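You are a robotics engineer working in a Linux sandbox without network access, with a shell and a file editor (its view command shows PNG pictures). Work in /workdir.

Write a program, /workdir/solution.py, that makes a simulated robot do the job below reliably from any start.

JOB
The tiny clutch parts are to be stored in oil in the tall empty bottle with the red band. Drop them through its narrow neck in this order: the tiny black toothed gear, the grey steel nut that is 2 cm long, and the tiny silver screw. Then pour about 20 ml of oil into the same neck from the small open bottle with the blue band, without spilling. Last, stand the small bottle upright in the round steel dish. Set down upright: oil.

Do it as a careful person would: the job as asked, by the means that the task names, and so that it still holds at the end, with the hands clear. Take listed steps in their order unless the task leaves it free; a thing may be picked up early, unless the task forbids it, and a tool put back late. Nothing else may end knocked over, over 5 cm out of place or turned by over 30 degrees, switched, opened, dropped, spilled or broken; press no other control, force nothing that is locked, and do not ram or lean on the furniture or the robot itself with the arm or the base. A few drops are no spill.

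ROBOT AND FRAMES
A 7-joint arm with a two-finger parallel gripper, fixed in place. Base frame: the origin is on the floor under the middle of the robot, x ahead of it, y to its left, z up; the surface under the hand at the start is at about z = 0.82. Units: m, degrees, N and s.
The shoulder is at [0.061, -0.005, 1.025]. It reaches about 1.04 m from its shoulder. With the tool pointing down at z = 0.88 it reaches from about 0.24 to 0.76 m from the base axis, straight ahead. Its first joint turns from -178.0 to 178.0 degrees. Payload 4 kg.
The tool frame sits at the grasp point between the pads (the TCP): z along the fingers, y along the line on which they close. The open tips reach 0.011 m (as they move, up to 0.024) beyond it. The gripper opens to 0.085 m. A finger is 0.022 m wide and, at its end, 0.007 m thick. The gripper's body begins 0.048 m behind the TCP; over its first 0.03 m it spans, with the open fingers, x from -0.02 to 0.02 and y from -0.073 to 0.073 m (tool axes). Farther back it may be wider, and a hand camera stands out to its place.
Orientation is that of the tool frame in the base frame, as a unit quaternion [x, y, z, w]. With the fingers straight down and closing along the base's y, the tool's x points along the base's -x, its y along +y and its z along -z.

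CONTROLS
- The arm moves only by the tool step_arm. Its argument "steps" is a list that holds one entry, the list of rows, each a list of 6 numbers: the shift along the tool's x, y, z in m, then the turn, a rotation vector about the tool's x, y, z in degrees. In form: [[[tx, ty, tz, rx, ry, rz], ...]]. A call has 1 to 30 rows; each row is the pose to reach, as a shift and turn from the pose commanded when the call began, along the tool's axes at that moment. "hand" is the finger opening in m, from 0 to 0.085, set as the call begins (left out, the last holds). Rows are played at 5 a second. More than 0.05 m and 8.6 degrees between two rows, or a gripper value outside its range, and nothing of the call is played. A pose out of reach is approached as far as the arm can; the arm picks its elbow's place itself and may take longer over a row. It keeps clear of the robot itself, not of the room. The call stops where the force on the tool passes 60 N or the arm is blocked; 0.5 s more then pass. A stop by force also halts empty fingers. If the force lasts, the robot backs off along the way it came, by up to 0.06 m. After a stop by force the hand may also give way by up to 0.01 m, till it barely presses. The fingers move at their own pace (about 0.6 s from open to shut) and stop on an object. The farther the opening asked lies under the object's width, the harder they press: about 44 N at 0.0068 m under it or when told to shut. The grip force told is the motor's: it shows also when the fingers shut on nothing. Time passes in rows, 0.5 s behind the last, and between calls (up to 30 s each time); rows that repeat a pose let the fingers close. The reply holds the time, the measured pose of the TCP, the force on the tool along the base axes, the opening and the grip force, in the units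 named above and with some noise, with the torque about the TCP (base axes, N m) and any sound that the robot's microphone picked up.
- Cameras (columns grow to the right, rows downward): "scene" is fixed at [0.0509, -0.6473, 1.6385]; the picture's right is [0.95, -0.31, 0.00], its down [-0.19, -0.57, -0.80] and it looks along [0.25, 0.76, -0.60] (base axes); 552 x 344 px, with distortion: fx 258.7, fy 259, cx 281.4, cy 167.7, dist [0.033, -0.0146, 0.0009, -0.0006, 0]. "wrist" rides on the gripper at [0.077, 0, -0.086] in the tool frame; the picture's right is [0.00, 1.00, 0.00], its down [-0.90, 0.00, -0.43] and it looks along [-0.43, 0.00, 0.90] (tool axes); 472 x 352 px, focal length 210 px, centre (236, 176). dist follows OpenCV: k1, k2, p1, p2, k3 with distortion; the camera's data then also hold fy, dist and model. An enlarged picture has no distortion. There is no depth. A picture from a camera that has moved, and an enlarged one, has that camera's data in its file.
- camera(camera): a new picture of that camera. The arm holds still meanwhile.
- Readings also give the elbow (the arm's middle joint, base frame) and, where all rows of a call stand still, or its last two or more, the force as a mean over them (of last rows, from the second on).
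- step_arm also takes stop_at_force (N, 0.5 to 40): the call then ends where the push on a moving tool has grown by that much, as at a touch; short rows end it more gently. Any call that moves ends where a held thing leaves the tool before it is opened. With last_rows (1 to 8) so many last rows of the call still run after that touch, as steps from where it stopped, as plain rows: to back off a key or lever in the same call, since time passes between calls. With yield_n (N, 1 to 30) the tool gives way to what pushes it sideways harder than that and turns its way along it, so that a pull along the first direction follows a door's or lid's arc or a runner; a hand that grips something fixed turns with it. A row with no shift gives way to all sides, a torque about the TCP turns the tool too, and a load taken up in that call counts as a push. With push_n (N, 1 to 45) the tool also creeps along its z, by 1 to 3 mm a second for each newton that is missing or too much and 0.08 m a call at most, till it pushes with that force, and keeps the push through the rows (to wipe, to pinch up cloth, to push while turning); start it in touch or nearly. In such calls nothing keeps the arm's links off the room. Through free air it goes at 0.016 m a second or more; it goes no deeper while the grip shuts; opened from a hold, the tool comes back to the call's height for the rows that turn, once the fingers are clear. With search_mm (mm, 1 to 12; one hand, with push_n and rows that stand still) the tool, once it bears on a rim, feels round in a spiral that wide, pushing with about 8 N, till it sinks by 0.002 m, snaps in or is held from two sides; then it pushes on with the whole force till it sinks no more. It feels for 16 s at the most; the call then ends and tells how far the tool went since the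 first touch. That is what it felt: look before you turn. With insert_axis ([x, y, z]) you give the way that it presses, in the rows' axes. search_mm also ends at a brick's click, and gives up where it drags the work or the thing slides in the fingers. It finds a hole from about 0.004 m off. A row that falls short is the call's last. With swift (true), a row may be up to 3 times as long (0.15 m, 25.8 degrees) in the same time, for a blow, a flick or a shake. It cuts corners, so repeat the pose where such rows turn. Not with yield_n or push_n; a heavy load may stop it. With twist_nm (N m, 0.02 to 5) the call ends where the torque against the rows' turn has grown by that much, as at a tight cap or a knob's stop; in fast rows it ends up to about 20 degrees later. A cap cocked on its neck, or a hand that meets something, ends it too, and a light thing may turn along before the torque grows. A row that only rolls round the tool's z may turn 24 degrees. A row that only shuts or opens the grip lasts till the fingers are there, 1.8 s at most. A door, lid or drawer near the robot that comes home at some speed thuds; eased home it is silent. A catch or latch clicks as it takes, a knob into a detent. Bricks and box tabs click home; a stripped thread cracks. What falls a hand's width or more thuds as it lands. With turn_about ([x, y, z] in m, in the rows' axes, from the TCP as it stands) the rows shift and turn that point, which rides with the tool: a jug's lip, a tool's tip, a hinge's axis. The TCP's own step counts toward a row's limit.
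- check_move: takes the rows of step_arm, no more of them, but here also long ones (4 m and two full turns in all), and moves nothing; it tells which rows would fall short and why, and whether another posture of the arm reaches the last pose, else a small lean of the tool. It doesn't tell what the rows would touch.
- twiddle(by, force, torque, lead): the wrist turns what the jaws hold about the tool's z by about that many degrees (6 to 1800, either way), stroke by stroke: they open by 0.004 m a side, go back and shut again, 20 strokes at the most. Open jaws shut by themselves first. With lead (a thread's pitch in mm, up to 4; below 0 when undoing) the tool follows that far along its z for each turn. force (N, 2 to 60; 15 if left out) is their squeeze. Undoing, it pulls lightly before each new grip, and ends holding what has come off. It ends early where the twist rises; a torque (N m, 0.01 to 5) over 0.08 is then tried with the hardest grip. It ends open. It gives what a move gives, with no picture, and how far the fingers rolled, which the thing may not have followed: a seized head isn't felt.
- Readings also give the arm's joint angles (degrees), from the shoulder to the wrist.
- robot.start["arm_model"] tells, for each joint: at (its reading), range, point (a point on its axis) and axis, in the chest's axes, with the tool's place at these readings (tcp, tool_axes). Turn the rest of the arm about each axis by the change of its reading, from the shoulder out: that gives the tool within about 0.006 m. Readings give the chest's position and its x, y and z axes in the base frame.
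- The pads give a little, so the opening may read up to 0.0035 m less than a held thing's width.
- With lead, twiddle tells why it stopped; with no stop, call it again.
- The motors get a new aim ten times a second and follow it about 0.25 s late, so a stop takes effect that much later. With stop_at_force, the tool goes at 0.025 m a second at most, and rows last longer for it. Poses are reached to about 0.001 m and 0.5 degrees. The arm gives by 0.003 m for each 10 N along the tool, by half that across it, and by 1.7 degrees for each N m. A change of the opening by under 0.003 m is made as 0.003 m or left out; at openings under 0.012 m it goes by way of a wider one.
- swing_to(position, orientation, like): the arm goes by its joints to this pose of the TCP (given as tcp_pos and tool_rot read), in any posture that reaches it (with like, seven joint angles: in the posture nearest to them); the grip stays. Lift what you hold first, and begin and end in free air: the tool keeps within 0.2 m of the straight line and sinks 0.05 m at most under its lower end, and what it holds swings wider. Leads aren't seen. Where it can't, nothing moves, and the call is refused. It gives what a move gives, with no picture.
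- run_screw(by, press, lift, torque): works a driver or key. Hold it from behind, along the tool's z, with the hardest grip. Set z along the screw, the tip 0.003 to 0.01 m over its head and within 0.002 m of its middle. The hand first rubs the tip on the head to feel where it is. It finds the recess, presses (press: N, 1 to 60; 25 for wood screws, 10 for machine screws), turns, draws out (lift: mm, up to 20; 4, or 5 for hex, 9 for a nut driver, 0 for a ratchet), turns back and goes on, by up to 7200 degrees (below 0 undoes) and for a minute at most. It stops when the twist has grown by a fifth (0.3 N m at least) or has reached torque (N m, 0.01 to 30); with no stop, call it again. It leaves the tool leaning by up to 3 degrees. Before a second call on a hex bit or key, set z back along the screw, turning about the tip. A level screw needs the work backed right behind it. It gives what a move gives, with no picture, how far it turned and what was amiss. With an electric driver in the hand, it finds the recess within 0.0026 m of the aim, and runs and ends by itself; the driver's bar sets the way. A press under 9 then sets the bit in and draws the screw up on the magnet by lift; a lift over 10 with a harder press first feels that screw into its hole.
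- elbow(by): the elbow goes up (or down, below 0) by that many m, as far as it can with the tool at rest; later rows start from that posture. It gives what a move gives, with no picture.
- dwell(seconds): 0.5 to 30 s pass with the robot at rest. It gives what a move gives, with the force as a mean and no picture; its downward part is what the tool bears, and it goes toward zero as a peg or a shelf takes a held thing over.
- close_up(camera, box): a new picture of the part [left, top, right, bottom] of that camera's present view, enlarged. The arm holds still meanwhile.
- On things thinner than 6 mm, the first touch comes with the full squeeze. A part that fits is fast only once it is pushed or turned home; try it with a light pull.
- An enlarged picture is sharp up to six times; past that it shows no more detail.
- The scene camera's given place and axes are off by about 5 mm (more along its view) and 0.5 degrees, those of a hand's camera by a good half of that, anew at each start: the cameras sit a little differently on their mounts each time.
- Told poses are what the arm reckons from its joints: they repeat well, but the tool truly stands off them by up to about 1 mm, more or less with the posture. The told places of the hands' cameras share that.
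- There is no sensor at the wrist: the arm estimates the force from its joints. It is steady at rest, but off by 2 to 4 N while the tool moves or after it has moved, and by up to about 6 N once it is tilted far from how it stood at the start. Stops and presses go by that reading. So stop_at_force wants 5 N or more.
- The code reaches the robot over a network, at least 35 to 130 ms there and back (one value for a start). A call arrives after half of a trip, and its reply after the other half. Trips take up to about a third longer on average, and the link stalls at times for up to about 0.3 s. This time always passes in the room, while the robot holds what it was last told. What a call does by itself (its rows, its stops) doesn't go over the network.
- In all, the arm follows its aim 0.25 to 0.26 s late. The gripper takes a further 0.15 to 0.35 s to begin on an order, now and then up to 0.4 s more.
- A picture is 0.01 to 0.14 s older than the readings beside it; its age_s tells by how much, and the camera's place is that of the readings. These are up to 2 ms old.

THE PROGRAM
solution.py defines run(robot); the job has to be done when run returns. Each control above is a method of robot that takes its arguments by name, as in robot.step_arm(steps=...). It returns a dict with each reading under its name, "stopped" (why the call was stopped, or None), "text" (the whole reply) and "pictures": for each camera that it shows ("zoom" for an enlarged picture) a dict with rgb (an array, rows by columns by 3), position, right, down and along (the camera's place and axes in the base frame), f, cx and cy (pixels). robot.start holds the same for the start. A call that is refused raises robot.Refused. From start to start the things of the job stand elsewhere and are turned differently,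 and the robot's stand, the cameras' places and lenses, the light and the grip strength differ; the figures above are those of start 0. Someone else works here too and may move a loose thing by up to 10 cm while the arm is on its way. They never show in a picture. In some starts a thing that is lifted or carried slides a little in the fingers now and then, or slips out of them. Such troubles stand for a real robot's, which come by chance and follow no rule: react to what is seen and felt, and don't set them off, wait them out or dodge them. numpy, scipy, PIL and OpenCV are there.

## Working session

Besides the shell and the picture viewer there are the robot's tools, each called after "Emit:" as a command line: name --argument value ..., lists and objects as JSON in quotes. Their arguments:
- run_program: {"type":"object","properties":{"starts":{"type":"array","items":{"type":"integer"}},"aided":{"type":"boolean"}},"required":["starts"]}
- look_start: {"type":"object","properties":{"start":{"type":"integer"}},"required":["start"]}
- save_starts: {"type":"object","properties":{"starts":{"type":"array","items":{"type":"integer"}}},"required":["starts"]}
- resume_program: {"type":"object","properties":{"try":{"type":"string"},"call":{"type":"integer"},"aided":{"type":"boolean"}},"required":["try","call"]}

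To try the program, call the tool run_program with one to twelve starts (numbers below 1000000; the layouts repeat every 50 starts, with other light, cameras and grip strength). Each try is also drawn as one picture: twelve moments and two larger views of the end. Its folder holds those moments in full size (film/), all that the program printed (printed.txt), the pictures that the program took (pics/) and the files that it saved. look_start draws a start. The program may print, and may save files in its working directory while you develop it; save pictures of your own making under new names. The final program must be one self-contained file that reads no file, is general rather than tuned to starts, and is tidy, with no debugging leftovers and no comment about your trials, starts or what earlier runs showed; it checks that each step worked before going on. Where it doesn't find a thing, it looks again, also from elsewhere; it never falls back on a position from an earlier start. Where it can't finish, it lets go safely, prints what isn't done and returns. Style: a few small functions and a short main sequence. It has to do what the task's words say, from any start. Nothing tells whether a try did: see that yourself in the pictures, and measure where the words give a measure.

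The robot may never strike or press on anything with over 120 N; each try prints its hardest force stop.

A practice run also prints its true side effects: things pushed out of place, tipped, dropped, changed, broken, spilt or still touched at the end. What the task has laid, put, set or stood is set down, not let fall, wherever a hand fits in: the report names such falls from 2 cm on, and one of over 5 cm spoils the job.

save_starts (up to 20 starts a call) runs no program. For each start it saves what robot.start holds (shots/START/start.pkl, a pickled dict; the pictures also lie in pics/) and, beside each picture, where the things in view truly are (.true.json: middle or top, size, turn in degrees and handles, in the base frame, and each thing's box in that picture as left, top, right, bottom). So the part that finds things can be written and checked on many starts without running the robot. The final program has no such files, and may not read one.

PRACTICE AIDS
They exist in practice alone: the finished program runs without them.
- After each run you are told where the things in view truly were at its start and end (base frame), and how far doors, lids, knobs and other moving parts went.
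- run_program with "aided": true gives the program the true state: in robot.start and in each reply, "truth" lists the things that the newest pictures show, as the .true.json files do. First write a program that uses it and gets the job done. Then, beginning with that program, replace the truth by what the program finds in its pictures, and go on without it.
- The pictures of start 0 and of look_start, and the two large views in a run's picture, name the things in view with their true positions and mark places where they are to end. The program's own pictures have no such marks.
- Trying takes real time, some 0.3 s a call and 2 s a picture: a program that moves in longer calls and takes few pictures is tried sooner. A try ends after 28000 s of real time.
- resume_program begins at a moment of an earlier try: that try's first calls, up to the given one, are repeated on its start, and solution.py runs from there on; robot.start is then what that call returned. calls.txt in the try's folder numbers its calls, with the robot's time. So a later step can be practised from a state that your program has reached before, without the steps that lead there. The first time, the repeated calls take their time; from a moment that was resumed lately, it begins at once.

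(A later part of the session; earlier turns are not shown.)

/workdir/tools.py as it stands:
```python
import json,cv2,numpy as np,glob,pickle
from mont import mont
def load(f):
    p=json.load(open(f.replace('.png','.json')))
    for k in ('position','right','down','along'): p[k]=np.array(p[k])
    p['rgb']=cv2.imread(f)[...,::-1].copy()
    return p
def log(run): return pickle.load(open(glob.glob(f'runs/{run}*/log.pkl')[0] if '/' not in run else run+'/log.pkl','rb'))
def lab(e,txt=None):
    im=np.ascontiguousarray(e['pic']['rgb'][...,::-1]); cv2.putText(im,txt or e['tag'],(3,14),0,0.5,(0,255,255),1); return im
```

```bash
cd /workdir && cat src/a_head.py src/b_arm.py src/c_view.py
```

```text
"""Drop the gear, the nut and the screw into the tall bottle, pour oil on them, stand the oil bottle in the dish.

Everything is found with the wrist camera: the vessels by their rings, the parts by their size and look. The oil is
dosed by tilting on for a set angle after it shows in the small bottle's neck. Units are metres and degrees.
"""
from collections import namedtuple
from itertools import product

import cv2
import numpy as np
from scipy.optimize import least_squares
from scipy.spatial.transform import Rotation as Rot

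# the robot
UP = np.array([0.0, 0.0, 1.0])
SHOULDER = np.array([0.06, 0.0, 1.025])
UPPER_ARM, FOREARM, WRIST_TO_TCP, TIP = 0.4208, 0.3143, 0.3095, 0.024
CAMERA_PLACE = np.array([0.0764, 0.0, -0.0866])
CAMERA_TURN = Rot.from_euler("YZ", [-25.53, 90], degrees=True)
FOCAL, FRAME = 209.5, np.array([472, 352])

# the table, the things and how they are handled
TABLE = 0.82
MIDDLE = np.array([0.47, 0.0, TABLE])
SAFE_HEIGHT, CARRY_HEIGHT = TABLE + 0.23, TABLE + 0.25
NECK_TOP, DISH_FLOOR = 0.168, 0.004
LIP_HEIGHT, LIP_RADIUS = 0.088, 0.0075
PART_OPENING, BOTTLE_OPENING, BOTTLE_GRIP_HEIGHT, BOTTLE_PITCH = 0.015, 0.056, 0.027, 40
OIL_ML, ML_PER_DEGREE, DEGREES_TO_LIP = 20, 2.05, 3.2


class Trouble(Exception):
    """A step did not work."""


class Slip(Trouble):
    """What the fingers held has left them."""


# ---------------------------------------------------------------- poses

class Pose(namedtuple("Pose", "point heading pitch")):
    """The TCP's place, with the fingers pointing along `heading` and `pitch` degrees down, the camera on top."""

    @property
    def turn(self):
        return Rot.from_euler("ZYZ", [self.heading, 90 + self.pitch, 180], degrees=True)

    def shifted(self, by):
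        return self._replace(point=self.point + by)

    def at_height(self, z):
        return self._replace(point=np.r_[self.point[:2], z])

    def backed(self, by):
        return self.shifted(self.turn.apply([0, 0, -by]))


def bringing(offset, target, heading, pitch):
    """The pose that brings a point of the tool frame to the target."""
    pose = Pose(np.array(target), heading, pitch)
    return pose.shifted(-pose.turn.apply(offset))


def toward(heading):
    return np.array([np.cos(np.radians(heading)), np.sin(np.radians(heading)), 0.0])


def bearing(point):
    return np.degrees(np.arctan2(point[1] - SHOULDER[1], point[0] - SHOULDER[0]))


def apart(a, b):
    return np.hypot(a[0] - b[0], a[1] - b[1])


def count_near(point, others, radius):
    return sum(apart(point, other) < radius for other in others)


def joints(pose):
    """The joint angles that reach the pose with the elbow up."""
    wrist = pose.backed(WRIST_TO_TCP).point - SHOULDER
    bend = np.arccos(np.clip((wrist @ wrist - UPPER_ARM ** 2 - FOREARM ** 2) / (2 * UPPER_ARM * FOREARM), -1, 1))
    swing = np.arctan2(wrist[1], wrist[0])
    lean = (np.arctan2(np.hypot(*wrist[:2]), wrist[2])
            - np.arctan2(FOREARM * np.sin(bend), UPPER_ARM + FOREARM * np.cos(bend)))
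    hand = (Rot.from_euler("ZY", [swing, lean + bend]).inv() * pose.turn * Rot.from_euler("z", np.pi)).as_euler("ZYZ")
    return np.degrees([swing, lean, 0, bend, -hand[0], hand[1], -hand[2]])


def reachable(*poses):
    for pose in poses:
        angles = joints(pose)
        if (np.abs(angles) > [120, 120, 1, 138, 150, 114, 170]).any() or angles[3] < 14 or angles[5] < 12:
            return False
        if apart(pose.backed(WRIST_TO_TCP).point, SHOULDER) < 0.08:
            return False
    return True


def between(start, goal, count):
    return [Pose(*(a + (b - a) * k / count for a, b in zip(start, goal))) for k in range(1, count + 1)]


def at_reach(pose, reach):
    return pose._replace(point=SHOULDER + reach * toward(bearing(pose.point))).at_height(pose.point[2])


def arc(start, goal):
    """Poses on an arc about the shoulder."""
    reaches = np.linspace(apart(start.point, SHOULDER), apart(goal.point, SHOULDER), 7)[1:]
    angles = np.linspace(bearing(start.point), bearing(goal.point), 7)[1:]
    return [pose._replace(point=SHOULDER + reach * toward(angle)).at_height(pose.point[2])
            for pose, reach, angle in zip(between(start, goal, 6), reaches, angles)]


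def way(start, goal):
    """The arc between two poses, or a wider one where the hand has room to turn."""
    if reachable(*arc(start, goal)):
        return arc(start, goal)
    return [at_reach(start, 0.48), *arc(at_reach(start, 0.48), at_reach(goal, 0.48)), goal]


def lifted(pose, z):
    """The pose raised to z, leaning outward as far as the arm's reach asks."""
    options = [pose.at_height(max(z, pose.point[2]))._replace(pitch=pose.pitch - lean) for lean in (0, 7, 14, 21, 28)]
    return next(filter(reachable, options), options[0]) if pose.pitch > 60 else options[0]


# ---------------------------------------------------------------- room for the hand

def hand_balls(pose, opening):
    """Centres and radii of balls that cover the fingers, the hand and the forearm."""
    y, z = opening / 2, np.interp(opening, [0.016, 0.06, 0.085], [TIP, 0.019, 0.011])
    half = [(x, y + 0.0035, z - 0.0035, 0.0035) for x in (-0.0075, 0, 0.0075)]
    half += [(x, y + 0.009, z - 0.012, 0.005) for x in (-0.004, 0.004)]
    half += [(0, y + 0.01, z - 0.035, 0.012), (0, 0.042 + y / 3, -0.055, 0.019), (0, 0, -0.09, 0.042),
             (0.08, 0.02, -0.1, 0.026), (-0.038, 0.012, -0.1, 0.025), (0.05, 0.02, -0.16, 0.036),
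             (0, 0, -0.16, 0.047), (0, 0, -0.21, 0.05), (0, 0, -0.26, 0.055), (0, 0, -WRIST_TO_TCP, 0.06)]
    balls = np.vstack([half, np.array(half) * [1, -1, 1, 1]])
    swing, lean = np.radians(joints(pose)[:2])
    elbow = SHOULDER + UPPER_ARM * Rot.from_euler("ZY", [swing, lean]).apply(UP)
    forearm = np.linspace(pose.backed(WRIST_TO_TCP).point, elbow, 5)
    return np.vstack([pose.point + pose.turn.apply(balls[:, :3]), forearm]), np.r_[balls[:, 3], [0.06] * 5]


def room(pose, opening, places):
    """The least gap between the arm and the vessels, given as {vessel: place}."""
    centres, radii = hand_balls(pose, opening)
    gaps = [np.hypot(np.maximum(np.hypot(*(centres - place)[:, :2].T) - radius, 0),
                     np.maximum(centres[:, 2] - TABLE - top, 0)) - radii
            for vessel, place in places.items() for radius, top in vessel.outline]
    return np.min(gaps, initial=1.0)


# ---------------------------------------------------------------- the arm

class Arm:
    """The arm with its gripper and camera, where it has seen the vessels, and how it holds the oil bottle."""

    def __init__(self, robot):
        self.robot, self.reply = robot, robot.start
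        self.error, self.places, self.hold, self.firm = np.zeros(6), {}, None, False
        self.part_place, self.misses, self.taken_at, self.last_tilt = MIDDLE, [], None, None

    @property
    def pose(self):
        point, axes = np.array(self.reply["tcp_pos"]), Rot.from_quat(self.reply["tool_rot"]).as_matrix().T
        heading = np.degrees(np.arctan2(axes[1][1], axes[1][0])) + 90
        heading = (heading - bearing(point) + 180) % 360 - 180 + bearing(point)
        return Pose(point, heading, np.degrees(np.arctan2(-axes[2][2], axes[2] @ toward(heading))))

    @property
    def side(self):
        return 1 if self.pose.heading > bearing(self.pose.point) else -1

    @property
    def holding(self):
        return self.reply["width"] > 0.002 and self.reply["finger_force"] > 5

    def swing(self, pose):
        """Go to the pose by the joints, from high above the bottles, and end with the elbow up."""
        self.play([lifted(self.pose, CARRY_HEIGHT)])
        self.reply = self.robot.swing_to(position=pose.point.tolist(), orientation=pose.turn.as_quat().tolist(),
                                         like=joints(pose).tolist())

    def play(self, goals, step=0.04, turn=7.0, **options):
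        """Go through the goals on straight lines; return the poses that were not reached."""
        if self.holding:
            step, turn = min(step, 0.025), min(turn, 5)
        poses = [self.pose]
        for goal in goals:
            last = poses[-1]
            rows = max(np.linalg.norm(goal.point - last.point) / step,
                       np.hypot(goal.heading - last.heading, goal.pitch - last.pitch) / turn)
            poses += between(last, goal, int(rows) + 1)
        for first in range(1, len(poses), 29):
            part, here = poses[first:first + 29], self.pose.point
            back = Rot.from_quat(self.reply["tool_rot"]).inv()
            rows = [[*back.apply(p.point - here), *(back * p.turn).as_rotvec(degrees=True)] for p in part + part[-1:]]
            self.reply = self.robot.step_arm(steps=[np.array(rows).tolist()], **options)
            if self.reply["stopped"] or np.linalg.norm(self.pose.point - part[-1].point) > 0.005:
                return poses[first + np.argmin([np.linalg.norm(p.point - self.pose.point) for p in part]):]
        return []

    def go(self, *goals, **options):
        """Move through free air, or with stop_at_force until something is touched."""
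        for _ in range(3):
            loaded = self.holding
            goals = self.play(goals, **options)
            if loaded and not self.holding:
                raise Slip("what the fingers held slipped out")
            stop = self.reply["stopped"] or ""
            if not goals or "stop_at_force" in options and "left the tool" not in stop:
                return
            if stop and "left the tool" not in stop:
                break
        raise Trouble("the arm did not get where it was sent")

    def rise(self):
        start, height = self.pose, CARRY_HEIGHT if self.hold else SAFE_HEIGHT
        if start.point[2] < height - 0.01:
            self.go(lifted(start, min(start.point[2] + 0.06, height)), lifted(start, height))

    def travel(self, goal):
        """Go to the goal by a way above the bottles."""
        self.rise()
        if abs(self.reply["joint angles"][2]) > 45 and not self.holding:
            self.swing(lifted(self.pose, CARRY_HEIGHT))
        above = lifted(goal, CARRY_HEIGHT if self.hold else SAFE_HEIGHT)
        self.go(*way(self.pose, above), lifted(goal, min(goal.point[2] + 0.06, above.point[2])), goal)

    def grip(self, opening):
        self.reply = self.robot.step_arm(steps=[[[0.0] * 6] * 5], hand=opening)

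    def look(self, point, zoom):
        """An enlarged picture about the point."""
        local = CAMERA_TURN.inv().apply(self.pose.turn.inv().apply(point - self.pose.point) - CAMERA_PLACE)
        size = np.ceil(FRAME / zoom)
        corner = np.clip(np.round(FRAME / 2 + FOCAL * local[:2] / local[2] - size / 2), 0, FRAME - size)
        reply = self.robot.close_up(camera="wrist", box=np.r_[corner, corner + size].astype(int).tolist())
        return View(reply["pictures"]["zoom"], self.pose.point, self.error)


# ---------------------------------------------------------------- pictures

class View:
    """A wrist picture with its camera's pose, corrected by the error of the camera's mount."""

    def __init__(self, picture, tcp, error):
        self.picture, self.tcp = picture, np.array(tcp)
        self.rgb = picture["rgb"].astype(np.float32)
        told = Rot.from_matrix(np.column_stack([picture["right"], picture["down"], picture["along"]]))
        self.tool = told * CAMERA_TURN.inv()
        self.origin = self.tcp + self.tool.apply(CAMERA_PLACE + error[:3])
        self.axes = (told * Rot.from_rotvec(error[3:])).as_matrix()
        self.f, self.middle = picture["f"], np.array([picture["cx"], picture["cy"]]) - 0.5

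    def pixels(self, points):
        local = (points - self.origin) @ self.axes
        return self.middle + self.f * local[..., :2] / np.maximum(local[..., 2:], 1e-6)

    def points(self, pixels, on, normal=UP):
        """Where the rays through the pixels meet the plane that holds the point `on`."""
        rays = np.insert((pixels - self.middle) / self.f, 2, 1.0, axis=-1) @ self.axes.T
        return self.origin + rays * (((on - self.origin) @ normal) / (rays @ normal))[..., None]

    def sample(self, image, points):
        """The image's values at a grid of points in the room; NaN outside the picture."""
        return cv2.remap(image, self.pixels(points).astype(np.float32), None, cv2.INTER_LINEAR,
                         borderValue=(np.nan,) * 3)

    def plan(self, height, step):
        """A level grid of points at this height above the table that covers the picture."""
        corners = self.points(FRAME * np.array([[0, 0], [0, 1], [1, 0], [1, 1]]), (TABLE + height) * UP)
        x, y = (np.arange(low, high, step) for low, high in zip(corners.min(0)[:2], corners.max(0)[:2]))
        return np.stack(np.meshgrid(x, y, [TABLE + height], indexing="ij"), -1)[:, :, 0]


def patch(centre, reach, turn=Rot.identity()):
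    """A square grid of points, a millimetre apart."""
    n = np.arange(-reach, reach, 0.001)
    return centre + np.stack(np.meshgrid(n, n, [0.0]), -1)[:, :, 0] @ turn.as_matrix().T


def circle(centre, radii, turn=Rot.identity(), degrees=np.arange(0, 360, 4)):
    """Points on spokes, by angle and radius."""
    spokes = turn.apply([toward(angle) for angle in degrees])
    return centre + spokes[:, None] * np.reshape(radii, (-1, 1))


def redness(rgb):
    return (rgb[..., 0] - rgb[..., 1:].max(-1)) / 220


def blueness(rgb):
    return (rgb[..., 2] - rgb[..., 0]) / 220


def edginess(rgb):
    slope = np.hypot(*np.gradient(np.log(cv2.GaussianBlur(rgb, (0, 0), 0.8) + 30), axis=(0, 1)))
    return np.minimum(10 * slope.max(-1), 0.4)


# ---------------------------------------------------------------- the vessels, each known by a ring

# how the ring shows, its measures, the zoom to see it with, and the vessel's outline as (radius, height) steps
Vessel = namedtuple("Vessel", "name mark radius width top thickness zoom outline")
TALL = Vessel("tall bottle", redness, 0.01491, 0.003, 0.1525, 0.0012, 3.5,
              ((0.034, 0.115), (0.026, 0.135), (0.015, NECK_TOP)))
OIL = Vessel("oil bottle", blueness, 0.01107, 0.0034, 0.0717, 0.0004, 3.5, ((0.019, 0.06), (0.011, LIP_HEIGHT)))
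DISH = Vessel("dish", edginess, 0.059, 0.003, 0.025, 0.0, 2, ((0.058, 0.025),))
# the rings that give each vessel away from afar
CUES = {TALL: (TALL._replace(mark=edginess, radius=0.0355, top=0.112), TALL), OIL: (OIL,), DISH: (DISH,)}


def ring_guesses(view, vessel, grid, least):
    """The points of a millimetre grid about which the vessel's ring shows in most sectors, the best first."""
    image, r = np.nan_to_num(view.sample(vessel.mark(view.rgb), grid)).clip(0.05, 1), vessel.radius
    n = np.arange(-round(1000 * r) - 4, round(1000 * r) + 5) / 1000
    radius, sector = np.hypot(*np.meshgrid(n, n)), np.floor(np.arctan2(*np.meshgrid(n, n)) * 6 / np.pi) % 12
    bands = [(r - vessel.width, r), (0.001, r - 0.005), (r + 0.001, r + 0.004)]
    score = 0
    for k in range(12):
        masks = [(sector == k) & (radius > inner) & (radius < outer) for inner, outer in bands]
        ring, *beside = (cv2.filter2D(image, -1, mask / mask.sum()) for mask in masks)
        score += np.clip((ring - np.max(beside, 0)) / 0.12, -1, 1) / 12
    score += 0.01 * cv2.blur(score, (5, 5))
    peaks = (score == cv2.dilate(score, np.ones((21, 21)))) & (score > least)
    view.scores = np.sort(score[peaks])[::-1]  #DEV
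    return list(grid[peaks][np.argsort(-score[peaks])])


def outer_edge(view, image, centre, radius, span, turn):
    """Pixels at which the image falls most steeply on spokes that cross a circle."""
    spokes = circle(centre, radius + np.linspace(-span, span, 61), turn)
    profile = cv2.GaussianBlur(view.sample(image, spokes), (7, 1), 1.2)
    fall = np.nan_to_num(profile[:, :-6] - profile[:, 6:])
    weight = np.maximum(fall - 0.6 * fall.max(1, keepdims=True), 0)
    weight[np.abs(np.arange(fall.shape[1]) - fall.argmax(1)[:, None]) > 5] = 0
    good = fall.max(1) > 0.07
    return view.pixels((spokes[good, 3:-3] * weight[good, :, None]).sum(1) / weight[good].sum(1)[:, None])


def ring_misfit(view, edge, centre, vessel, axis=UP):
    """How far the edge pixels lie outside the outline of the ring whose top is at `centre`, in mm."""
    faces = (centre, centre - vessel.thickness * axis)
    reach = [np.linalg.norm(view.points(edge, face, axis) - face, axis=1) for face in faces]
    return 1000 * (np.minimum(*reach) - vessel.radius)


def fit_ring(view, vessel, centre, turn=Rot.identity()):
    """The middle of the ring that is seen near `centre`, first sought in its plane, and the edge pixels on it."""
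    def misfit(shift, axes):
        return ring_misfit(view, edge, centre + axes @ shift, vessel, turn.apply(UP))

    for span, scale, freedom in ((0.003, 0.5, 2), (0.002, 0.15, 3), (0.0015, 0.07, 3)):
        edge = outer_edge(view, vessel.mark(view.rgb), centre, vessel.radius, span, turn)
        if len(edge) < 30:
            return centre, ()
        axes = turn.as_matrix()[:, :freedom]
        fit = least_squares(misfit, np.zeros(freedom), loss="cauchy", f_scale=scale, x_scale=0.001, args=(axes,))
        centre = centre + axes @ fit.x
    return centre, edge[np.abs(fit.fun) < 0.3]


def mount_error(sightings, place):
    """The error of the camera's mount that best explains sightings of the tall bottle, and the misfit left."""
    def misfits(x):
        top = np.r_[x[6:], TABLE + TALL.top]
        return np.concatenate([ring_misfit(View(view.picture, view.tcp, x[:6]), edge, top, TALL)
                               for view, edge in sightings] + [x[:3] / 0.003, x[3:6] / 0.005])
    fit = least_squares(misfits, np.r_[np.zeros(6), place[:2]], x_scale=0.001)
    return fit.x[:6], np.sqrt(np.mean(fit.fun ** 2))
```

```bash
cd /workdir && cat src/d_parts.py src/e_find.py
```

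```text
# ---------------------------------------------------------------- the small parts

Blob = namedtuple("Blob", "point length width heading shade teeth hole")
Part = namedtuple("Part", "name lengths grips")
Grip = namedtuple("Grip", "point heading height cost")


def disc(size):
    return cv2.getStructuringElement(cv2.MORPH_ELLIPSE, (2 * round(size / 2) + 1,) * 2)


def things_mask(view, step):
    """A plan of the table: its grid, its brightness over the mat's, and where something lies on it."""
    grid = view.plan(0.003, step)
    grey = view.sample(cv2.GaussianBlur(view.rgb[..., 1:].mean(-1), (0, 0), 0.8), grid)
    seen = np.isfinite(grey)
    grey = np.where(seen, grey / np.nanmedian(grey), 1).astype(np.float32)
    pixel = np.linalg.norm(view.origin - grid[seen].mean(0)) / view.f
    slope = np.hypot(*np.gradient(grey)) * pixel / step
    edges = (slope > max(0.03, 4 * np.median(slope[seen]))) | ~seen
    edges = cv2.morphologyEx(edges.astype(np.uint8), cv2.MORPH_CLOSE, disc(0.001 / step))
    _, labels, stats, _ = cv2.connectedComponentsWithStats(1 - edges, connectivity=4)
    mat = (stats[:, cv2.CC_STAT_AREA] * step ** 2 > 0.012 ** 2) & (np.arange(len(stats)) > 0)
    mat &= np.abs(np.bincount(labels.ravel(), grey.ravel()) / stats[:, cv2.CC_STAT_AREA] - 1) < 0.45
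    mask = cv2.erode((~mat[labels]).astype(np.uint8), disc(3 * pixel / step))
    return grid, grey, cv2.morphologyEx(mask, cv2.MORPH_OPEN, disc(0.0018 / step))


def toothiness(view, point):
    """The share of the contrast on a small circle near the point that comes from ten teeth."""
    shares, grey = [], view.rgb.mean(-1)
    for shift in product(np.arange(-0.0012, 0.0013, 0.0003), np.arange(-0.0012, 0.0013, 0.0003), [0.005]):
        power = np.abs(np.fft.rfft(view.sample(grey, circle(point + shift, [0.0034, 0.0038])).mean(1))[1:]) ** 2
        shares.append(power[9] / (power.sum() + 1))
    return max(shares)


def blobs(view, step, lengths):
    """The small things of such lengths that lie by themselves on the table, each heading toward its thinner end."""
    grid, grey, mask = things_mask(view, step)
    _, labels, stats, _ = cv2.connectedComponentsWithStats(mask)
    areas = stats[:, cv2.CC_STAT_AREA] * step ** 2
    for label in np.flatnonzero((areas > 0.0038 ** 2) & (areas < 0.018 ** 2)):
        points, shades = grid[labels == label], grey[labels == label]
        point = points.mean(0)
        axes = np.linalg.svd(points[:, :2] - point[:2], full_matrices=False)[2]
        spread = (points - point)[:, :2] @ axes.T
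        length, width = np.ptp(spread, axis=0)
        heading = np.degrees(np.arctan2(*axes[0, ::-1])) + 180 * (spread[:, 0].max() < length / 2)
        if label and lengths[0] < length < lengths[1] and width < 0.016:
            radius = np.linalg.norm(points - point, axis=1)
            hole = np.percentile(shades[radius < 0.0022], 80) / np.percentile(shades, 80)
            yield Blob(np.r_[point[:2], TABLE], length, width, heading, np.percentile(shades, 70),
                       toothiness(view, point), hole)


def clearance(view, points, step=0.0003):
    """How far the view shows the points to be from the things on the table; below zero where they may touch."""
    grid, _, mask = things_mask(view, step)
    gap = step * (cv2.distanceTransform(1 - mask, cv2.DIST_L2, 5) - cv2.distanceTransform(mask, cv2.DIST_L2, 5))
    cells = (view.points(view.pixels(points), grid[0, 0]) - grid[0, 0])[..., :2] / step
    cells = np.clip(cells.round(), 0, np.array(gap.shape) - 1).astype(int)
    return gap[cells[..., 0], cells[..., 1]]


def grips(blob, height, turns=range(0, 360, 5), back=0.0, skew_cost=0.0):
    """Ways to pinch a blob `back` behind its middle, with the finger tips at this height above the table."""
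    point = blob.point - back * toward(blob.heading)
    return [Grip(point, blob.heading + turn, height, skew_cost * abs(toward(turn)[1])) for turn in turns]


def gear_grips(blob):
    """The grips for the gear lying flat or on its side; None if the blob is something else."""
    if blob.width > 0.0075 and blob.length < 0.0115 and blob.teeth > 0.4:
        return grips(blob, 0.003)
    if blob.width > 0.0075 and blob.length < 0.014 and blob.shade < 0.9:
        return grips(blob, 0.001)


def nut_grips(blob):
    """The grips for the nut standing, or lying: then by its thick end, which is to go through the neck first."""
    if blob.length < 0.0135 and blob.width > 0.0085 and blob.teeth < 0.3 and blob.hole > 0.7 and blob.shade > 0.9:
        return grips(blob, 0.0055)
    if 0.018 < blob.length and 0.008 < blob.width < 0.0135 and blob.shade < 1.5:
        return grips(blob, 0.001, (0, 180), back=0.0035)


def screw_grips(blob):
    """The grips for the screw lying, best square to its sides, or standing on its head."""
    if 0.0075 < blob.length < 0.011 and 0.0045 < blob.width < 0.0072 and blob.shade > 1.15:
        return grips(blob, -0.0008, range(0, 360, 15), skew_cost=0.012)
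    if blob.length < 0.0065 and blob.width > 0.0045 and blob.shade > 1.5:
        return grips(blob, -0.0008)


GEAR = Part("gear", (0.007, 0.018), gear_grips)
NUT = Part("nut", (0.008, 0.028), nut_grips)
SCREW = Part("screw", (0.0045, 0.014), screw_grips)


# ---------------------------------------------------------------- finding things

def viewpoint(arm, point, height=0.32):
    """A pose that shows the point from above, or past both bottles while one is carried; None if out of reach."""
    if arm.hold:
        options = [Pose(point - 0.2 * toward(heading), heading, BOTTLE_PITCH).at_height(CARRY_HEIGHT)
                   for heading in bearing(point) + arm.side * np.arange(85, -86, -17)
                   if apart(point - 0.1 * toward(heading), arm.places[TALL]) > 0.085]
    else:
        options = [bringing(CAMERA_PLACE, np.r_[point[:2], TABLE + height], bearing(point), pitch)
                   for pitch in (90, 80, 70, 60)]
    return next(filter(reachable, options), None)


def search(arm, near, within, spacing, height, guesses):
    """Look over the table outward from `near`, and bring the camera to each place that `guesses` names."""
    tiles = [near + spacing * np.array([i, j, 0]) for i, j in product(range(-8, 9), repeat=2)]
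    tiles = [tile for tile in tiles if 0.27 < tile[0] < 0.82 and abs(tile[1]) < 0.62 and apart(tile, near) < within]
    tried = []
    for tile in sorted(tiles, key=lambda tile: apart(tile, near)):
        if viewpoint(arm, tile, height):
            arm.travel(viewpoint(arm, tile, height))
            for guess in guesses(tile):
                guess = np.r_[guess[:2], TABLE]
                if guess[0] > 0.23 and viewpoint(arm, guess) and count_near(guess, tried, 0.008) < 2:
                    tried.append(guess)
                    arm.travel(viewpoint(arm, guess))
                    yield guess


def sight(arm, vessel, near):
    """Look at the vessel and note its place; return the view and its ring's edge, or None if it is not there."""
    top = near + vessel.top * UP
    for closer in (1, 1.7):
        view = arm.look(top, closer * vessel.zoom)
        for guess in ring_guesses(view, vessel, patch(top, vessel.radius + 0.025), 0.55 if vessel is DISH else 0.3)[:1]:
            centre, edge = (guess, ()) if vessel is DISH else fit_ring(view, vessel, guess)
            if vessel is DISH or len(edge) >= 30 and abs(centre[2] - top[2]) < 0.015:
                arm.places[vessel] = view.points(view.pixels(centre), top) - vessel.top * UP
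                say("  sight", vessel.name, closer, view.scores, len(edge), miss(vessel.name, arm.places[vessel]), round(1000 * (centre - top)[2], 1))  #DEV
                return view, edge
    say("  no sight", vessel.name, view.scores)  #DEV


def find_vessel(arm, vessel):
    """Look for the vessel where it last stood, then all over the table; return its place."""
    def guesses(tile):
        view = arm.look(tile, 1.8)
        for cue in CUES[vessel]:
            yield from ring_guesses(view, cue, view.plan(cue.top, 0.001), least)[:2]

    near = arm.places.get(vessel, MIDDLE)
    if vessel in arm.places and viewpoint(arm, near):
        arm.travel(viewpoint(arm, near))
        if sight(arm, vessel, near):
            return arm.places[vessel]
    for height, least in ((0.48, 0.55), (0.38, 0.3)):
        for guess in search(arm, near, 1, 0.2, height, guesses):
            if sight(arm, vessel, guess):
                return arm.places[vessel]
    raise Trouble(f"the {vessel.name} was not found")


def check_neighbours(arm, point):
    """Look again for the vessels that may have been moved into the hand's way at this point."""
    for vessel in (TALL, DISH, OIL):
        if 0 < apart(arm.places[vessel], point) < 0.25:
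            find_vessel(arm, vessel)


def find_part(arm, part, near, within, skip):
    """The blob of the part, or None; the places in `skip` have been tried in vain."""
    def guesses(tile):
        points = [blob.point for blob in blobs(arm.look(tile, 2.5), 0.0004, part.lengths)]
        points = [point for point in points if apart(point, arm.places[TALL]) > 0.035 and apart(point, near) < within]
        return sorted(points, key=lambda point: apart(point, near))

    for guess in search(arm, near, within, 0.13, 0.32, guesses):
        for blob in blobs(arm.look(guess, 6), 0.0002, part.lengths):
            say("  blob", part.name, blob.point[:2], *(round(1000 * v, 1) for v in blob[1:3]), np.array(blob[4:7]).round(2), bool(part.grips(blob)), nearest(blob.point))  #DEV
            if part.grips(blob) and apart(blob.point, guess) < 0.008 and count_near(blob.point, skip, 0.004) < 4:
                return blob


def calibrate(arm):
    """Find how the camera sits on its mount, from the tall bottle's band seen from six sides."""
    place, sightings = find_vessel(arm, TALL), []
    for turn, back in ((0, 0), (80, 0), (80, 0.07), (0, 0.07), (-80, 0.07), (-80, 0)):
        heading, height = bearing(place) + turn, 0.24 if turn else 0.33
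        arm.go(lifted(Pose(place - back * toward(heading), heading, 90), TABLE + height))
        sightings.append(sight(arm, TALL, place))
    sightings = [sighting for sighting in sightings if sighting]
    error, misfit = mount_error(sightings, place)
    say("calibration", 1000 * error, misfit, len(sightings))  #DEV
    if len(sightings) < 5 or misfit > 0.3:
        raise Trouble("the views of the tall bottle do not agree")
    arm.error = error


def survey(arm):
    arm.swing(viewpoint(arm, MIDDLE, 0.48))
    calibrate(arm)
    for vessel in (TALL, OIL, DISH):
        find_vessel(arm, vessel)
```

```bash
cd /workdir && cat src/f_drop.py src/g_oil.py src/h_main.py
```

```text
# ---------------------------------------------------------------- dropping the parts

# points on the outline of the opened fingers, in the tool frame
FINGERS = np.array([(x * wide, side * (PART_OPENING / 2 + thick), TIP - up)
                    for wide, thick, up in ((0.011, 0.0035, 0), (0.011, 0.007, 0), (0.009, 0.012, 0.0045),
                                            (0.009, 0.017, 0.021))
                    for x in np.linspace(-1, 1, 9) for side in (-1, 1)])


def pinch(arm, grip, lean, shift):
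    """A leaning pose with the grip's point `shift` off the finger tips' middle, that spot, and the pose's cost."""
    outward, spot = bearing(grip.point), np.array([shift, 0, TIP])
    turn = (grip.heading - outward + 180) % 360 - 180
    pose = bringing(spot, grip.point, outward + turn, 90 + lean)
    raised = TABLE - (pose.point + pose.turn.apply(FINGERS))[:, 2].min()
    missed = sum((toward(pose.heading) @ toward(heading)) ** 6
                 for point, heading in arm.misses if apart(point, grip.point) < 0.012)
    cost = grip.cost + 0.15 * abs(shift) + 2 * raised + 1e-5 * abs(turn) + 1e-4 * abs(lean) + 0.004 * missed
    return pose.shifted((raised + grip.height) * UP), spot, cost


def plan_pinch(arm, part, blob, views):
    """The pose that pinches the part clear of its neighbours, and the part's place in the tool frame."""
    choices = product(part.grips(blob), (0, 3, -3, 7, -7, 14, -14, 21, -21), np.linspace(-0.006, 0.006, 7))
    poses, spots, costs = zip(*(pinch(arm, *choice) for choice in choices))
    fingers = np.array([pose.point + pose.turn.apply(FINGERS) for pose in poses])
    gaps = np.max([clearance(view, fingers) for view in views], axis=0).min(1)
    for k in np.argsort(costs - np.minimum(gaps, 0.003)):
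        path = [poses[k].shifted(up * UP) for up in (0, 0.03, 0.06)]
        if gaps[k] > -0.001 and reachable(*path) and min(room(p, PART_OPENING, arm.places) for p in path) > 0.008:
            say("  pinch", path[0].heading, path[0].pitch, spots[k][0], float(gaps[k]), room(path[0], PART_OPENING, arm.places))  #DEV
            return poses[k], spots[k]
    raise Trouble(f"there is no room to take the {part.name}")


def views_of(arm, point):
    """Pictures of a point from above and from both sides."""
    for aside in (0, 0.11, -0.11):
        pose = viewpoint(arm, point + aside * toward(bearing(point) + 90))
        if pose:
            arm.travel(pose)
            yield arm.look(point, 5)


def pick(arm, part, blob):
    """Take the part up; return its place in the tool frame."""
    check_neighbours(arm, blob.point)
    pose, spot = plan_pinch(arm, part, blob, list(views_of(arm, blob.point)))
    arm.grip(PART_OPENING)
    arm.travel(pose.shifted(0.06 * UP))
    arm.go(pose, step=0.003, stop_at_force=7)
    say("  down", 1000 * (arm.pose.point - pose.point)[2], arm.reply["wrist_force"])  #DEV
    if arm.pose.point[2] < pose.point[2] + 0.0035:
        arm.grip(0.0)
    say("  gripped", part.name, arm.reply["width"], arm.reply["finger_force"], 1000 * (arm.pose.point - pose.point), arm.reply["wrist_force"])  #DEV
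    if not arm.holding or arm.reply["width"] > 0.012:
        arm.misses.append((blob.point, pose.heading))
        arm.grip(PART_OPENING)
        raise Trouble(f"the {part.name} was not caught")
    arm.taken_at = pose
    arm.go(pose.shifted(0.035 * UP), step=0.01)
    return spot


def drop(arm, spot):
    """Let the held part fall into the tall bottle's neck, and feel that it does not lie on the rim."""
    def over_neck(height):
        return bringing(spot, arm.places[TALL] + (NECK_TOP + height) * UP, bearing(arm.places[TALL]), 90)

    for _ in range(5):
        arm.travel(over_neck(0.05))
        aim = arm.places[TALL]
        if not sight(arm, TALL, aim):
            find_vessel(arm, TALL)
        elif apart(aim, arm.places[TALL]) < 0.004:
            arm.go(over_neck(0.016), step=0.01)
            arm.go(over_neck(0.004), step=0.003, stop_at_force=6)
            arm.look(arm.pose.point - TIP * UP, 4)  #DEV
            say("  drop", arm.reply["width"], inhand(arm))  #DEV
            arm.grip(PART_OPENING)
            arm.grip(0.0)
            if not arm.holding:
                return
            say("  trouble: on the rim", arm.reply["width"])  #DEV
            spot = spot - [np.copysign(0.0045, spot[0]), 0, 0]
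    raise Trouble("the part does not go through the tall bottle's neck")


def store_part(arm, part):
    """Drop the part through the neck; take it up again if it slips out or is then seen lying beside the bottle."""
    near, within, fell_over_neck, in_vain = arm.part_place, 1, False, []
    for _ in range(8):
        blob = find_part(arm, part, near, within, in_vain)
        if blob is None and fell_over_neck:
            return
        if blob is None:
            raise Trouble(f"the {part.name} was not found")
        arm.part_place = blob.point
        try:
            drop(arm, pick(arm, part, blob))
            near, within, fell_over_neck = arm.places[TALL], 0.14, True
        except Trouble as trouble:
            say("  trouble", trouble)  #DEV
            if arm.holding:
                raise
            in_vain.append(blob.point)
            near, within = np.r_[arm.pose.point[:2], TABLE], 1
            fell_over_neck = isinstance(trouble, Slip) and apart(near, arm.places[TALL]) < 0.012
    raise Trouble(f"the {part.name} could not be brought into the bottle")


# ---------------------------------------------------------------- the oil bottle

class Hold(namedtuple("Hold", "collar pitch")):
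    """The oil bottle in the hand: its band's middle in the tool frame, and the pitch at which it is upright."""

    @property
    def turn(self):
        return Rot.from_euler("y", 90 + self.pitch, degrees=True)

    def point(self, height, forward=0.0):
        return self.collar + self.turn.apply([-forward, 0, height - OIL.top])


def is_firm(hold):
    return abs(hold.pitch - BOTTLE_PITCH) < 22 and np.linalg.norm(hold.point(BOTTLE_GRIP_HEIGHT)) < 0.014


def first_hold():
    hold = Hold(np.zeros(3), BOTTLE_PITCH)
    return hold._replace(collar=-hold.point(BOTTLE_GRIP_HEIGHT))


def shoulder_edge(view, hold):
    """How strong an edge the view has where this hold puts the bottle's shoulder."""
    centre = view.tcp + view.tool.apply(hold.point(0.053))
    spokes = circle(centre, [0.0186, 0.0192], view.tool * hold.turn, np.r_[28:73:4, 108:141:4, 220:253:4, 288:333:4])
    step = np.diff(np.log(view.sample(view.rgb, spokes) + 30), axis=1)
    return np.nan_to_num(np.abs(step).max(-1)).clip(0, 0.2).mean()


def new_hold(view, hold):
    """The hold that the view shows, sought all around the given one; None if the band is not seen."""
    top, turn = view.tcp + view.tool.apply(hold.collar), view.tool * hold.turn
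    for lower in (0, 0.01, 0.02, 0.03, 0.04, -0.01):
        for centre in ring_guesses(view, OIL, patch(top - lower * turn.apply(UP), 0.04, turn), 0.2)[:2]:
            seen = hold
            for _ in range(3):
                centre, edge = fit_ring(view, OIL, centre, view.tool * seen.turn)
                holds = [Hold(view.tool.inv().apply(centre - view.tcp), pitch) for pitch in np.arange(0, 85, 0.5)]
                seen = max(holds, key=lambda hold: shoulder_edge(view, hold))
            if len(edge) > 40:
                return seen


def track(arm):
    """Look how the bottle sits in the hand; return the view, and whether it has slid."""
    top = arm.pose.point + arm.pose.turn.apply(arm.hold.collar)
    view = arm.look(top, 2.5)
    centre, edge = fit_ring(view, OIL, top, view.tool * arm.hold.turn)
    slid = len(edge) <= 40 or np.linalg.norm(centre - top) > 0.0012
    if slid or not arm.firm:
        hold = new_hold(view, arm.hold) or new_hold(arm.look(top, 1.4), arm.hold)
        arm.hold, arm.firm = hold or arm.hold, hold and is_firm(hold)
    say("  track", len(edge), 1000 * view.tool.inv().apply(centre - top), 1000 * arm.hold.collar, arm.hold.pitch, slid, "tilt", arm.pose.pitch - arm.hold.pitch, true_tilt())  #DEV
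    if not (arm.firm and arm.holding):
        raise Trouble("the oil bottle does not stay in the hand as it was taken")
    return view, slid


def plan_side(arm, hold, foot, others):
    """The pose from the side that has the held bottle stand at `foot`, well clear of the other vessels."""
    options = []
    for turn in range(-105, 106, 10):
        pose = bringing(hold.point(0), foot, bearing(foot) + turn, hold.pitch)
        poses = [pose, pose.backed(0.03), pose.backed(0.06)]
        if reachable(*poses, *(p.at_height(CARRY_HEIGHT) for p in poses)):
            gap = min(room(p, BOTTLE_OPENING, {vessel: arm.places[vessel] for vessel in others}) for p in poses)
            options.append((min(gap, 0.03) - 0.0001 * abs(abs(turn) - 55) - 0.001 * (turn * arm.side < 0), gap, pose))
    _, gap, pose = max(options, key=lambda option: option[0], default=(0, 0, None))
    say("  side", gap, pose and pose.heading - bearing(foot))  #DEV
    if gap < 0.004:
        raise Trouble("there is no room for the hand beside the oil bottle")
    return pose


def release(arm):
    arm.grip(BOTTLE_OPENING if arm.hold else PART_OPENING)
    arm.hold, arm.firm = None, False
    arm.go(arm.pose.backed(0.06), step=0.012)


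def let_go(arm):
    """Put what the fingers hold back where it was taken from, and lift the hand clear."""
    if arm.holding:
        pose = arm.taken_at
        if arm.hold:
            pose = bringing(arm.hold.point(0), arm.places[OIL], pose.heading, arm.hold.pitch)
        if np.linalg.norm(arm.pose.point - arm.taken_at.point) > 0.04:
            arm.travel(pose.shifted(0.04 * UP))
        for height in (0.008, -0.005):
            arm.go(pose.shifted(height * UP), step=0.003, stop_at_force=6)
    if arm.holding or arm.hold:
        release(arm)
    arm.rise()
    arm.swing(viewpoint(arm, MIDDLE, 0.48))


def take_bottle(arm):
    """Take the oil bottle from the side and lift it, unless it is in the hand already."""
    if arm.hold:
        return
    arm.grip(BOTTLE_OPENING)
    check_neighbours(arm, arm.places[OIL])
    place = find_vessel(arm, OIL)
    pose = plan_side(arm, first_hold(), place, (TALL, DISH))
    arm.travel(pose.backed(0.06).at_height(CARRY_HEIGHT))
    arm.swing(pose.backed(0.06).at_height(CARRY_HEIGHT))
    arm.go(pose.backed(0.06), step=0.03)
    if not sight(arm, OIL, place) or apart(place, arm.places[OIL]) > 0.005:
        raise Trouble("the oil bottle is not where it was")
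    arm.taken_at = pose.shifted((arm.places[OIL] - place) / 2)
    arm.go(arm.taken_at, step=0.012)
    arm.grip(0.0)
    say("  gripped bottle", arm.reply["width"], arm.reply["finger_force"])  #DEV
    arm.hold = first_hold()
    if not 0.033 < arm.reply["width"] < 0.041:
        release(arm)
        raise Trouble("the oil bottle was not caught")
    track(arm)
    arm.go(arm.taken_at.shifted(0.03 * UP), step=0.01)
    track(arm)
    arm.rise()
    track(arm)


def oil_in_neck(arm, view):
    """Whether oil has run up the neck far enough to hide the far side of the blue band."""
    centre = view.tcp + view.tool.apply(arm.hold.collar)
    band = circle(centre, OIL.radius - np.array([0.0008, 0.0013, 0.0018]), view.tool * arm.hold.turn, range(0, 360, 2))
    blue = view.sample(blueness(view.rgb), band).mean(1)
    say("    blue", float(blue[85:96].mean() / np.median(blue)))  #DEV
    return blue[85:96].mean() < 0.15 * np.median(blue)


def tilt_to(arm, heading, *tilts):
    """Tilt the held bottle with its lip over the tall bottle's neck."""
    poses = []
    for tilt in tilts:
        back = np.interp(tilt, [0, 40], [0.04, 0.003])
        height = np.interp(tilt, [0, 40, 60, 90], [0.11, 0.04, 0.015, 0.006])
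        lip = arm.places[TALL] + (NECK_TOP + height) * UP - back * toward(heading)
        poses.append(bringing(arm.hold.point(LIP_HEIGHT, LIP_RADIUS), lip, heading, arm.hold.pitch + tilt))
    arm.go(*poses, step=0.02, turn=4)


def dose(arm, heading, tilt):
    """Tilt on until oil shows in the neck, then by as much again as lets the asked amount run out."""
    while arm.last_tilt is None:
        view, slid = track(arm)
        if not slid and oil_in_neck(arm, view):
            arm.last_tilt = tilt + DEGREES_TO_LIP + OIL_ML / ML_PER_DEGREE
            say("  onset", tilt, arm.last_tilt)  #DEV
        elif tilt > 95:
            raise Trouble("no oil comes")
        tilt += -4 if slid else 1
        tilt_to(arm, heading, tilt)
    for tilt in [*np.arange(tilt + 1, arm.last_tilt), *[arm.last_tilt] * 5, *[arm.last_tilt - 11] * 2]:
        track(arm)
        tilt_to(arm, heading, tilt)
    if oil_in_neck(arm, track(arm)[0]):
        raise Trouble("too little oil has run out")


def pour_oil(arm):
    take_bottle(arm)
    heading = bearing(find_vessel(arm, TALL)) + 85 * arm.side
    try:
        for tilt in (0, 20, 40, 52, 62):
            track(arm)
            tilt_to(arm, heading, tilt)
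            aim = arm.places[TALL]
            if tilt >= 40 and not (sight(arm, TALL, aim) and apart(aim, arm.places[TALL]) < 0.004):
                raise Trouble("the tall bottle is not where it was")
        dose(arm, heading, tilt)
    finally:
        if arm.holding:
            tilt_to(arm, heading, *(tilt for tilt in (60, 40) if tilt < arm.pose.pitch - arm.hold.pitch), 0)


def stand_in_dish(arm):
    take_bottle(arm)
    foot = find_vessel(arm, DISH) + DISH_FLOOR * UP
    arm.travel(plan_side(arm, arm.hold, foot, [TALL]).shifted(0.07 * UP))
    for height in (0.012, -0.01):
        track(arm)
        pose = plan_side(arm, arm.hold, foot, [TALL])
        arm.go(pose.shifted(height * UP), step=0.003, stop_at_force=6)
    say("  set", 1000 * (arm.pose.point - pose.point), arm.reply["stopped"])  #DEV
    if arm.pose.point[2] > pose.point[2] + 0.007:
        raise Trouble("something is under the oil bottle")
    arm.places[OIL] = arm.places[DISH]
    release(arm)
    if apart(find_vessel(arm, OIL), find_vessel(arm, DISH)) > 0.03:
        raise Trouble("the oil bottle does not stand in the dish")


# ---------------------------------------------------------------- the job

def attempt(arm, step):
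    """Run a step until it works; return what went wrong last, or None."""
    problem = None
    for _ in range(4):
        try:
            if problem and not (arm.firm and arm.holding):
                let_go(arm)
            return step(arm)
        except (Trouble, arm.robot.Refused) as trouble:
            say("TROUBLE", trouble)  #DEV
            problem = trouble
    return problem


def run(robot):
    arm = Arm(robot)
    steps = {"find the bottles and the dish": survey,
             "drop in the gear": lambda arm: store_part(arm, GEAR),
             "drop in the nut": lambda arm: store_part(arm, NUT),
             "drop in the screw": lambda arm: store_part(arm, SCREW),
             "pour the oil": pour_oil,
             "stand the oil bottle in the dish": stand_in_dish}
    for number, step in enumerate(steps.values()):
        say("STEP", list(steps)[number], arm.reply["clock"])  #DEV
        problem = attempt(arm, step)
        if problem:
            attempt(arm, let_go)
            print(f"Stopped, as {problem}. Not done: {', '.join(list(steps)[number:])}.")
            return
```

```bash
cd /workdir && cat dev_hook.py t_lib.py t_pics.py t_sum.py && ls runs | awk -F_ '{print $1}' | sort | uniq -c | tail -20
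```

```text
# ================= practice harness (not part of the final program)
import pickle, traceback, builtins, inspect
LOG, OUT, TR = [], [], {}
def say(*a):
    OUT.append(' '.join(np.array2string(np.array(x),precision=4,suppress_small=True,max_line_width=200) if isinstance(x,np.ndarray) else (f'{x:.4g}' if isinstance(x,float) else str(x)) for x in a))
def where():
    return '<'.join(f.function for f in inspect.stack(0)[2:8] if f.function not in ('call','look','move','go','run','<genexpr>','<listcomp>','<lambda>'))
TRUE_NAMES={'tall bottle':'fuel bottle','oil bottle':'shock oil bottle','dish':'steel parts dish'}
def miss(name,p):
    t=TR.get(TRUE_NAMES[name]); return (1000*(p[:2]-t['centre'][:2])).round(1) if t and t['centre'] else ''
def nearest(p):
    ts=[t for t in TR.values() if t['centre']]
    if not ts: return ''
    t=min(ts,key=lambda t:apart(t['centre'],p)); return f"{t['name']} {1000*apart(t['centre'],p):.1f}"
def true_tilt(): return TR.get('shock oil bottle',{}).get('tilt')
def inhand(arm):
    ts=[TR[n] for n in ('pinion gear','clutch nut','clutch screw') if n in TR and TR[n]['centre']]
    if not ts: return ''
    t=min(ts,key=lambda t:np.linalg.norm(arm.pose.point-t['centre'])); return f"{t['name']} off neck {(1000*(np.array(t['centre'])-TR['fuel bottle']['centre'])).round(1)}"
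OIL_RADIUS=0.0178
def yellowness(rgb):
    return (rgb[..., :2].mean(-1) - rgb[..., 2]) / (rgb[..., 1] + rgb[..., 2] + 40)


def level(arm):
    """The oil in the held bottle in ml, from the width of its surface while the bottle is upright."""
    track(arm)
    arm.travel(viewpoint(arm, arm.places[TALL])._replace(pitch=arm.hold.pitch))
    arm.wait(1.5)
    view, _ = track(arm)
    image, turn = yellowness(cv2.GaussianBlur(view.rgb, (0, 0), 0.8)), view.tool * arm.hold.turn
    levels, sides, edges = np.arange(0.008, 0.057, 0.00025), np.r_[50:105:2, -50:-105:-2], []
    for level in levels:
        centre = view.tcp + view.tool.apply(arm.hold.point(level))
        inside, outside = view.sample(image, circle(centre, OIL_RADIUS + np.array([-0.0003, 0.0003]), turn, sides)).T
        edges.append(np.clip(np.nan_to_num(inside - outside), -0.05, 0.05).mean())
    edges=np.array(edges); k=np.flatnonzero(edges>0.6*edges.max())[-1]
    while k>0 and edges[k-1]>=edges[k]: k-=1
    say("LEVEL", 1000 * levels[np.argmax(edges)], float(max(edges)), 'outer', 1000*levels[k])


class Spy:
    def __init__(s, robot):
        s.r=robot; s.start=robot.start; s.Refused=robot.Refused; s.last=robot.start; s.n=0; s.tag=''
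        for t in robot.start.get('truth',[]): TR[t['name']]=t
    def __getattr__(s, name):
        def call(**kw):
            s.n+=1
            r=getattr(s.r,name)(**kw)
            if 'tcp_pos' in r: s.last=r
            if r.get('stopped'): say('  STOP',s.n,where(),r['stopped'][:70],r.get('tcp_pos'))
            if r.get('heard'): say('  heard',s.n,r['heard'])
            for t in r.get('truth',[]) if r.get('pictures') else []:
                o=TR.get(t['name'])
                if o and o['centre'] and t['centre'] and t['name'] in ('fuel bottle','shock oil bottle','steel parts dish','pinion gear','clutch nut','clutch screw') and max(t['centre'][2],o['centre'][2])<0.906 and abs(t['centre'][2]-o['centre'][2])<0.008 and apart(o['centre'],t['centre'])>0.003: say('  MOVED',s.n,t['name'],o['centre'],t['centre'])
                TR[t['name']]=t
            if r.get('pictures'):
                LOG.append(dict(tag=s.tag or where(),n=s.n,pic=list(r['pictures'].values())[0],truth=r.get('truth',[]),p=np.array(s.last['tcp_pos']),q=s.last['tool_rot'],clock=s.last['clock'],width=s.last['width'],joints=s.last['joint angles'],error=ARM[0].error.copy() if ARM else None))
            return r
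        return call
ARM=[]
def _wait(self,seconds): self.reply=self.robot.dwell(seconds=seconds)
Arm.wait=_wait
_init=Arm.__init__
def _spy_init(self,robot): _init(self,robot); ARM[:]=[self]
Arm.__init__=_spy_init
_run=globals().get('dev_main') or run
def run(robot):
    spy=Spy(robot)
    try: _run(spy)
    except Exception: say(traceback.format_exc())
    finally:
        say('end',spy.n,spy.last['clock'])
        pickle.dump(LOG,open('log.pkl','wb')); open('log.txt','w').write('\n'.join(OUT)+'\n')
import glob
exec(''.join(open(f).read() for f in sorted(glob.glob('src/*.py'))))
def say(*a): pass
true_tilt=miss=nearest=inhand=say
from tools import *
from tools import log as getlog
np.set_printoptions(precision=4,suppress=True,linewidth=200)
def V(e): return View(e['pic'],e['p'],e['error'])
def T(e,n='shock oil bottle'):
    t=[t for t in e['truth'] if t['name']==n]; return t[0] if t else None
POURS=['015_start7','015_start26','016_start26','016_start19']
"""t_pics.py RUN first last [cols scale]: list and montage a try's pictures by number"""
from t_lib import *
import sys,os
def view_of(f):
    p=load(f); told=Rot.from_matrix(np.column_stack([p['right'],p['down'],p['along']])); tool=told*CAMERA_TURN.inv()
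    v=View(p,p['position']-tool.apply(CAMERA_PLACE),np.zeros(6)); v.name=os.path.basename(f).split('_')[0]
    v.pitch=np.degrees(np.arccos(np.clip(-tool.apply(UP)[2],-1,1))); v.pitch=90-v.pitch if tool.apply([1,0,0])[2]>0 else 90+v.pitch
    return v
def files(r): return sorted(glob.glob(f'runs/{r}/pics/*_zoom.png'),key=lambda f:int(os.path.basename(f).split('_')[0]))
def views(r,a=0,b=1e9): return [view_of(f) for f in files(r) if a<=int(os.path.basename(f).split('_')[0])<=b]
def tag(v,t=None):
    im=np.ascontiguousarray(v.picture['rgb'][...,::-1]); cv2.putText(im,t or f'{v.name} z{v.f/209.5:.1f} p{v.pitch:.0f} h{v.tcp[2]:.3f}',(3,18),0,0.65,(0,255,255),2); return im
if __name__=='__main__':
    V_=views(sys.argv[1],int(sys.argv[2]),int(sys.argv[3]))
    for v in V_: print(v.name,f'zoom {v.f/209.5:.1f} pitch {v.pitch:.0f} tcp',v.tcp.round(3),'aim',v.points(FRAME/2,TABLE*UP)[:2].round(3))
    if len(sys.argv)>4: mont([tag(v) for v in V_],'m.png',int(sys.argv[4]),float(sys.argv[5]))
import sys,re,glob
from t_lib import *
for r in sorted(sum((glob.glob(f'runs/{a}*') for a in sys.argv[1:]),[])):
    txt=open(r+'/log.txt').read(); L=getlog(r); last={}
    for e in L:
        for t in e['truth']:
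            if t['centre']: last[t['name']]=t
    ins=[]
    if 'fuel bottle' in last:
        F=last['fuel bottle']['centre']
        ins=[f"{1000*apart(last[n]['centre'],F):.0f}/{1000*(last[n]['centre'][2]-TABLE):.0f}" for n in ('pinion gear','clutch nut','clutch screw') if n in last]
    lv=[(float(a),float(b)) for a,b in re.findall(r'LEVEL (\S+) \S+ outer (\S+)',txt)]
    print(r[5:],'parts',ins,'levels',lv,'ml',round(lv[0][1]-lv[-1][1],1) if lv else None,'onset',re.findall(r'onset (\S+)',txt),'thuds',txt.count('thud'),'slides',len(re.findall(r'track.*True',txt)),'cal',re.findall(r'calibration.*\] (\S+ \d)',txt),txt.splitlines()[-1])
    for l in txt.splitlines():
        if re.search('trouble|TROUBLE|MOVED|Error|STOP(?!.*(set_down|stand_in_dish))',l): print('     ',l[:150])
      5 023
     12 024
      4 025
      4 026
      4 027
      6 028
     10 029
      8 030
     12 031
     12 032
      2 033
     12 034
      1 035
      1 036
      1 037
      1 038
      1 039
      4 040
      1 041
      6 042
```

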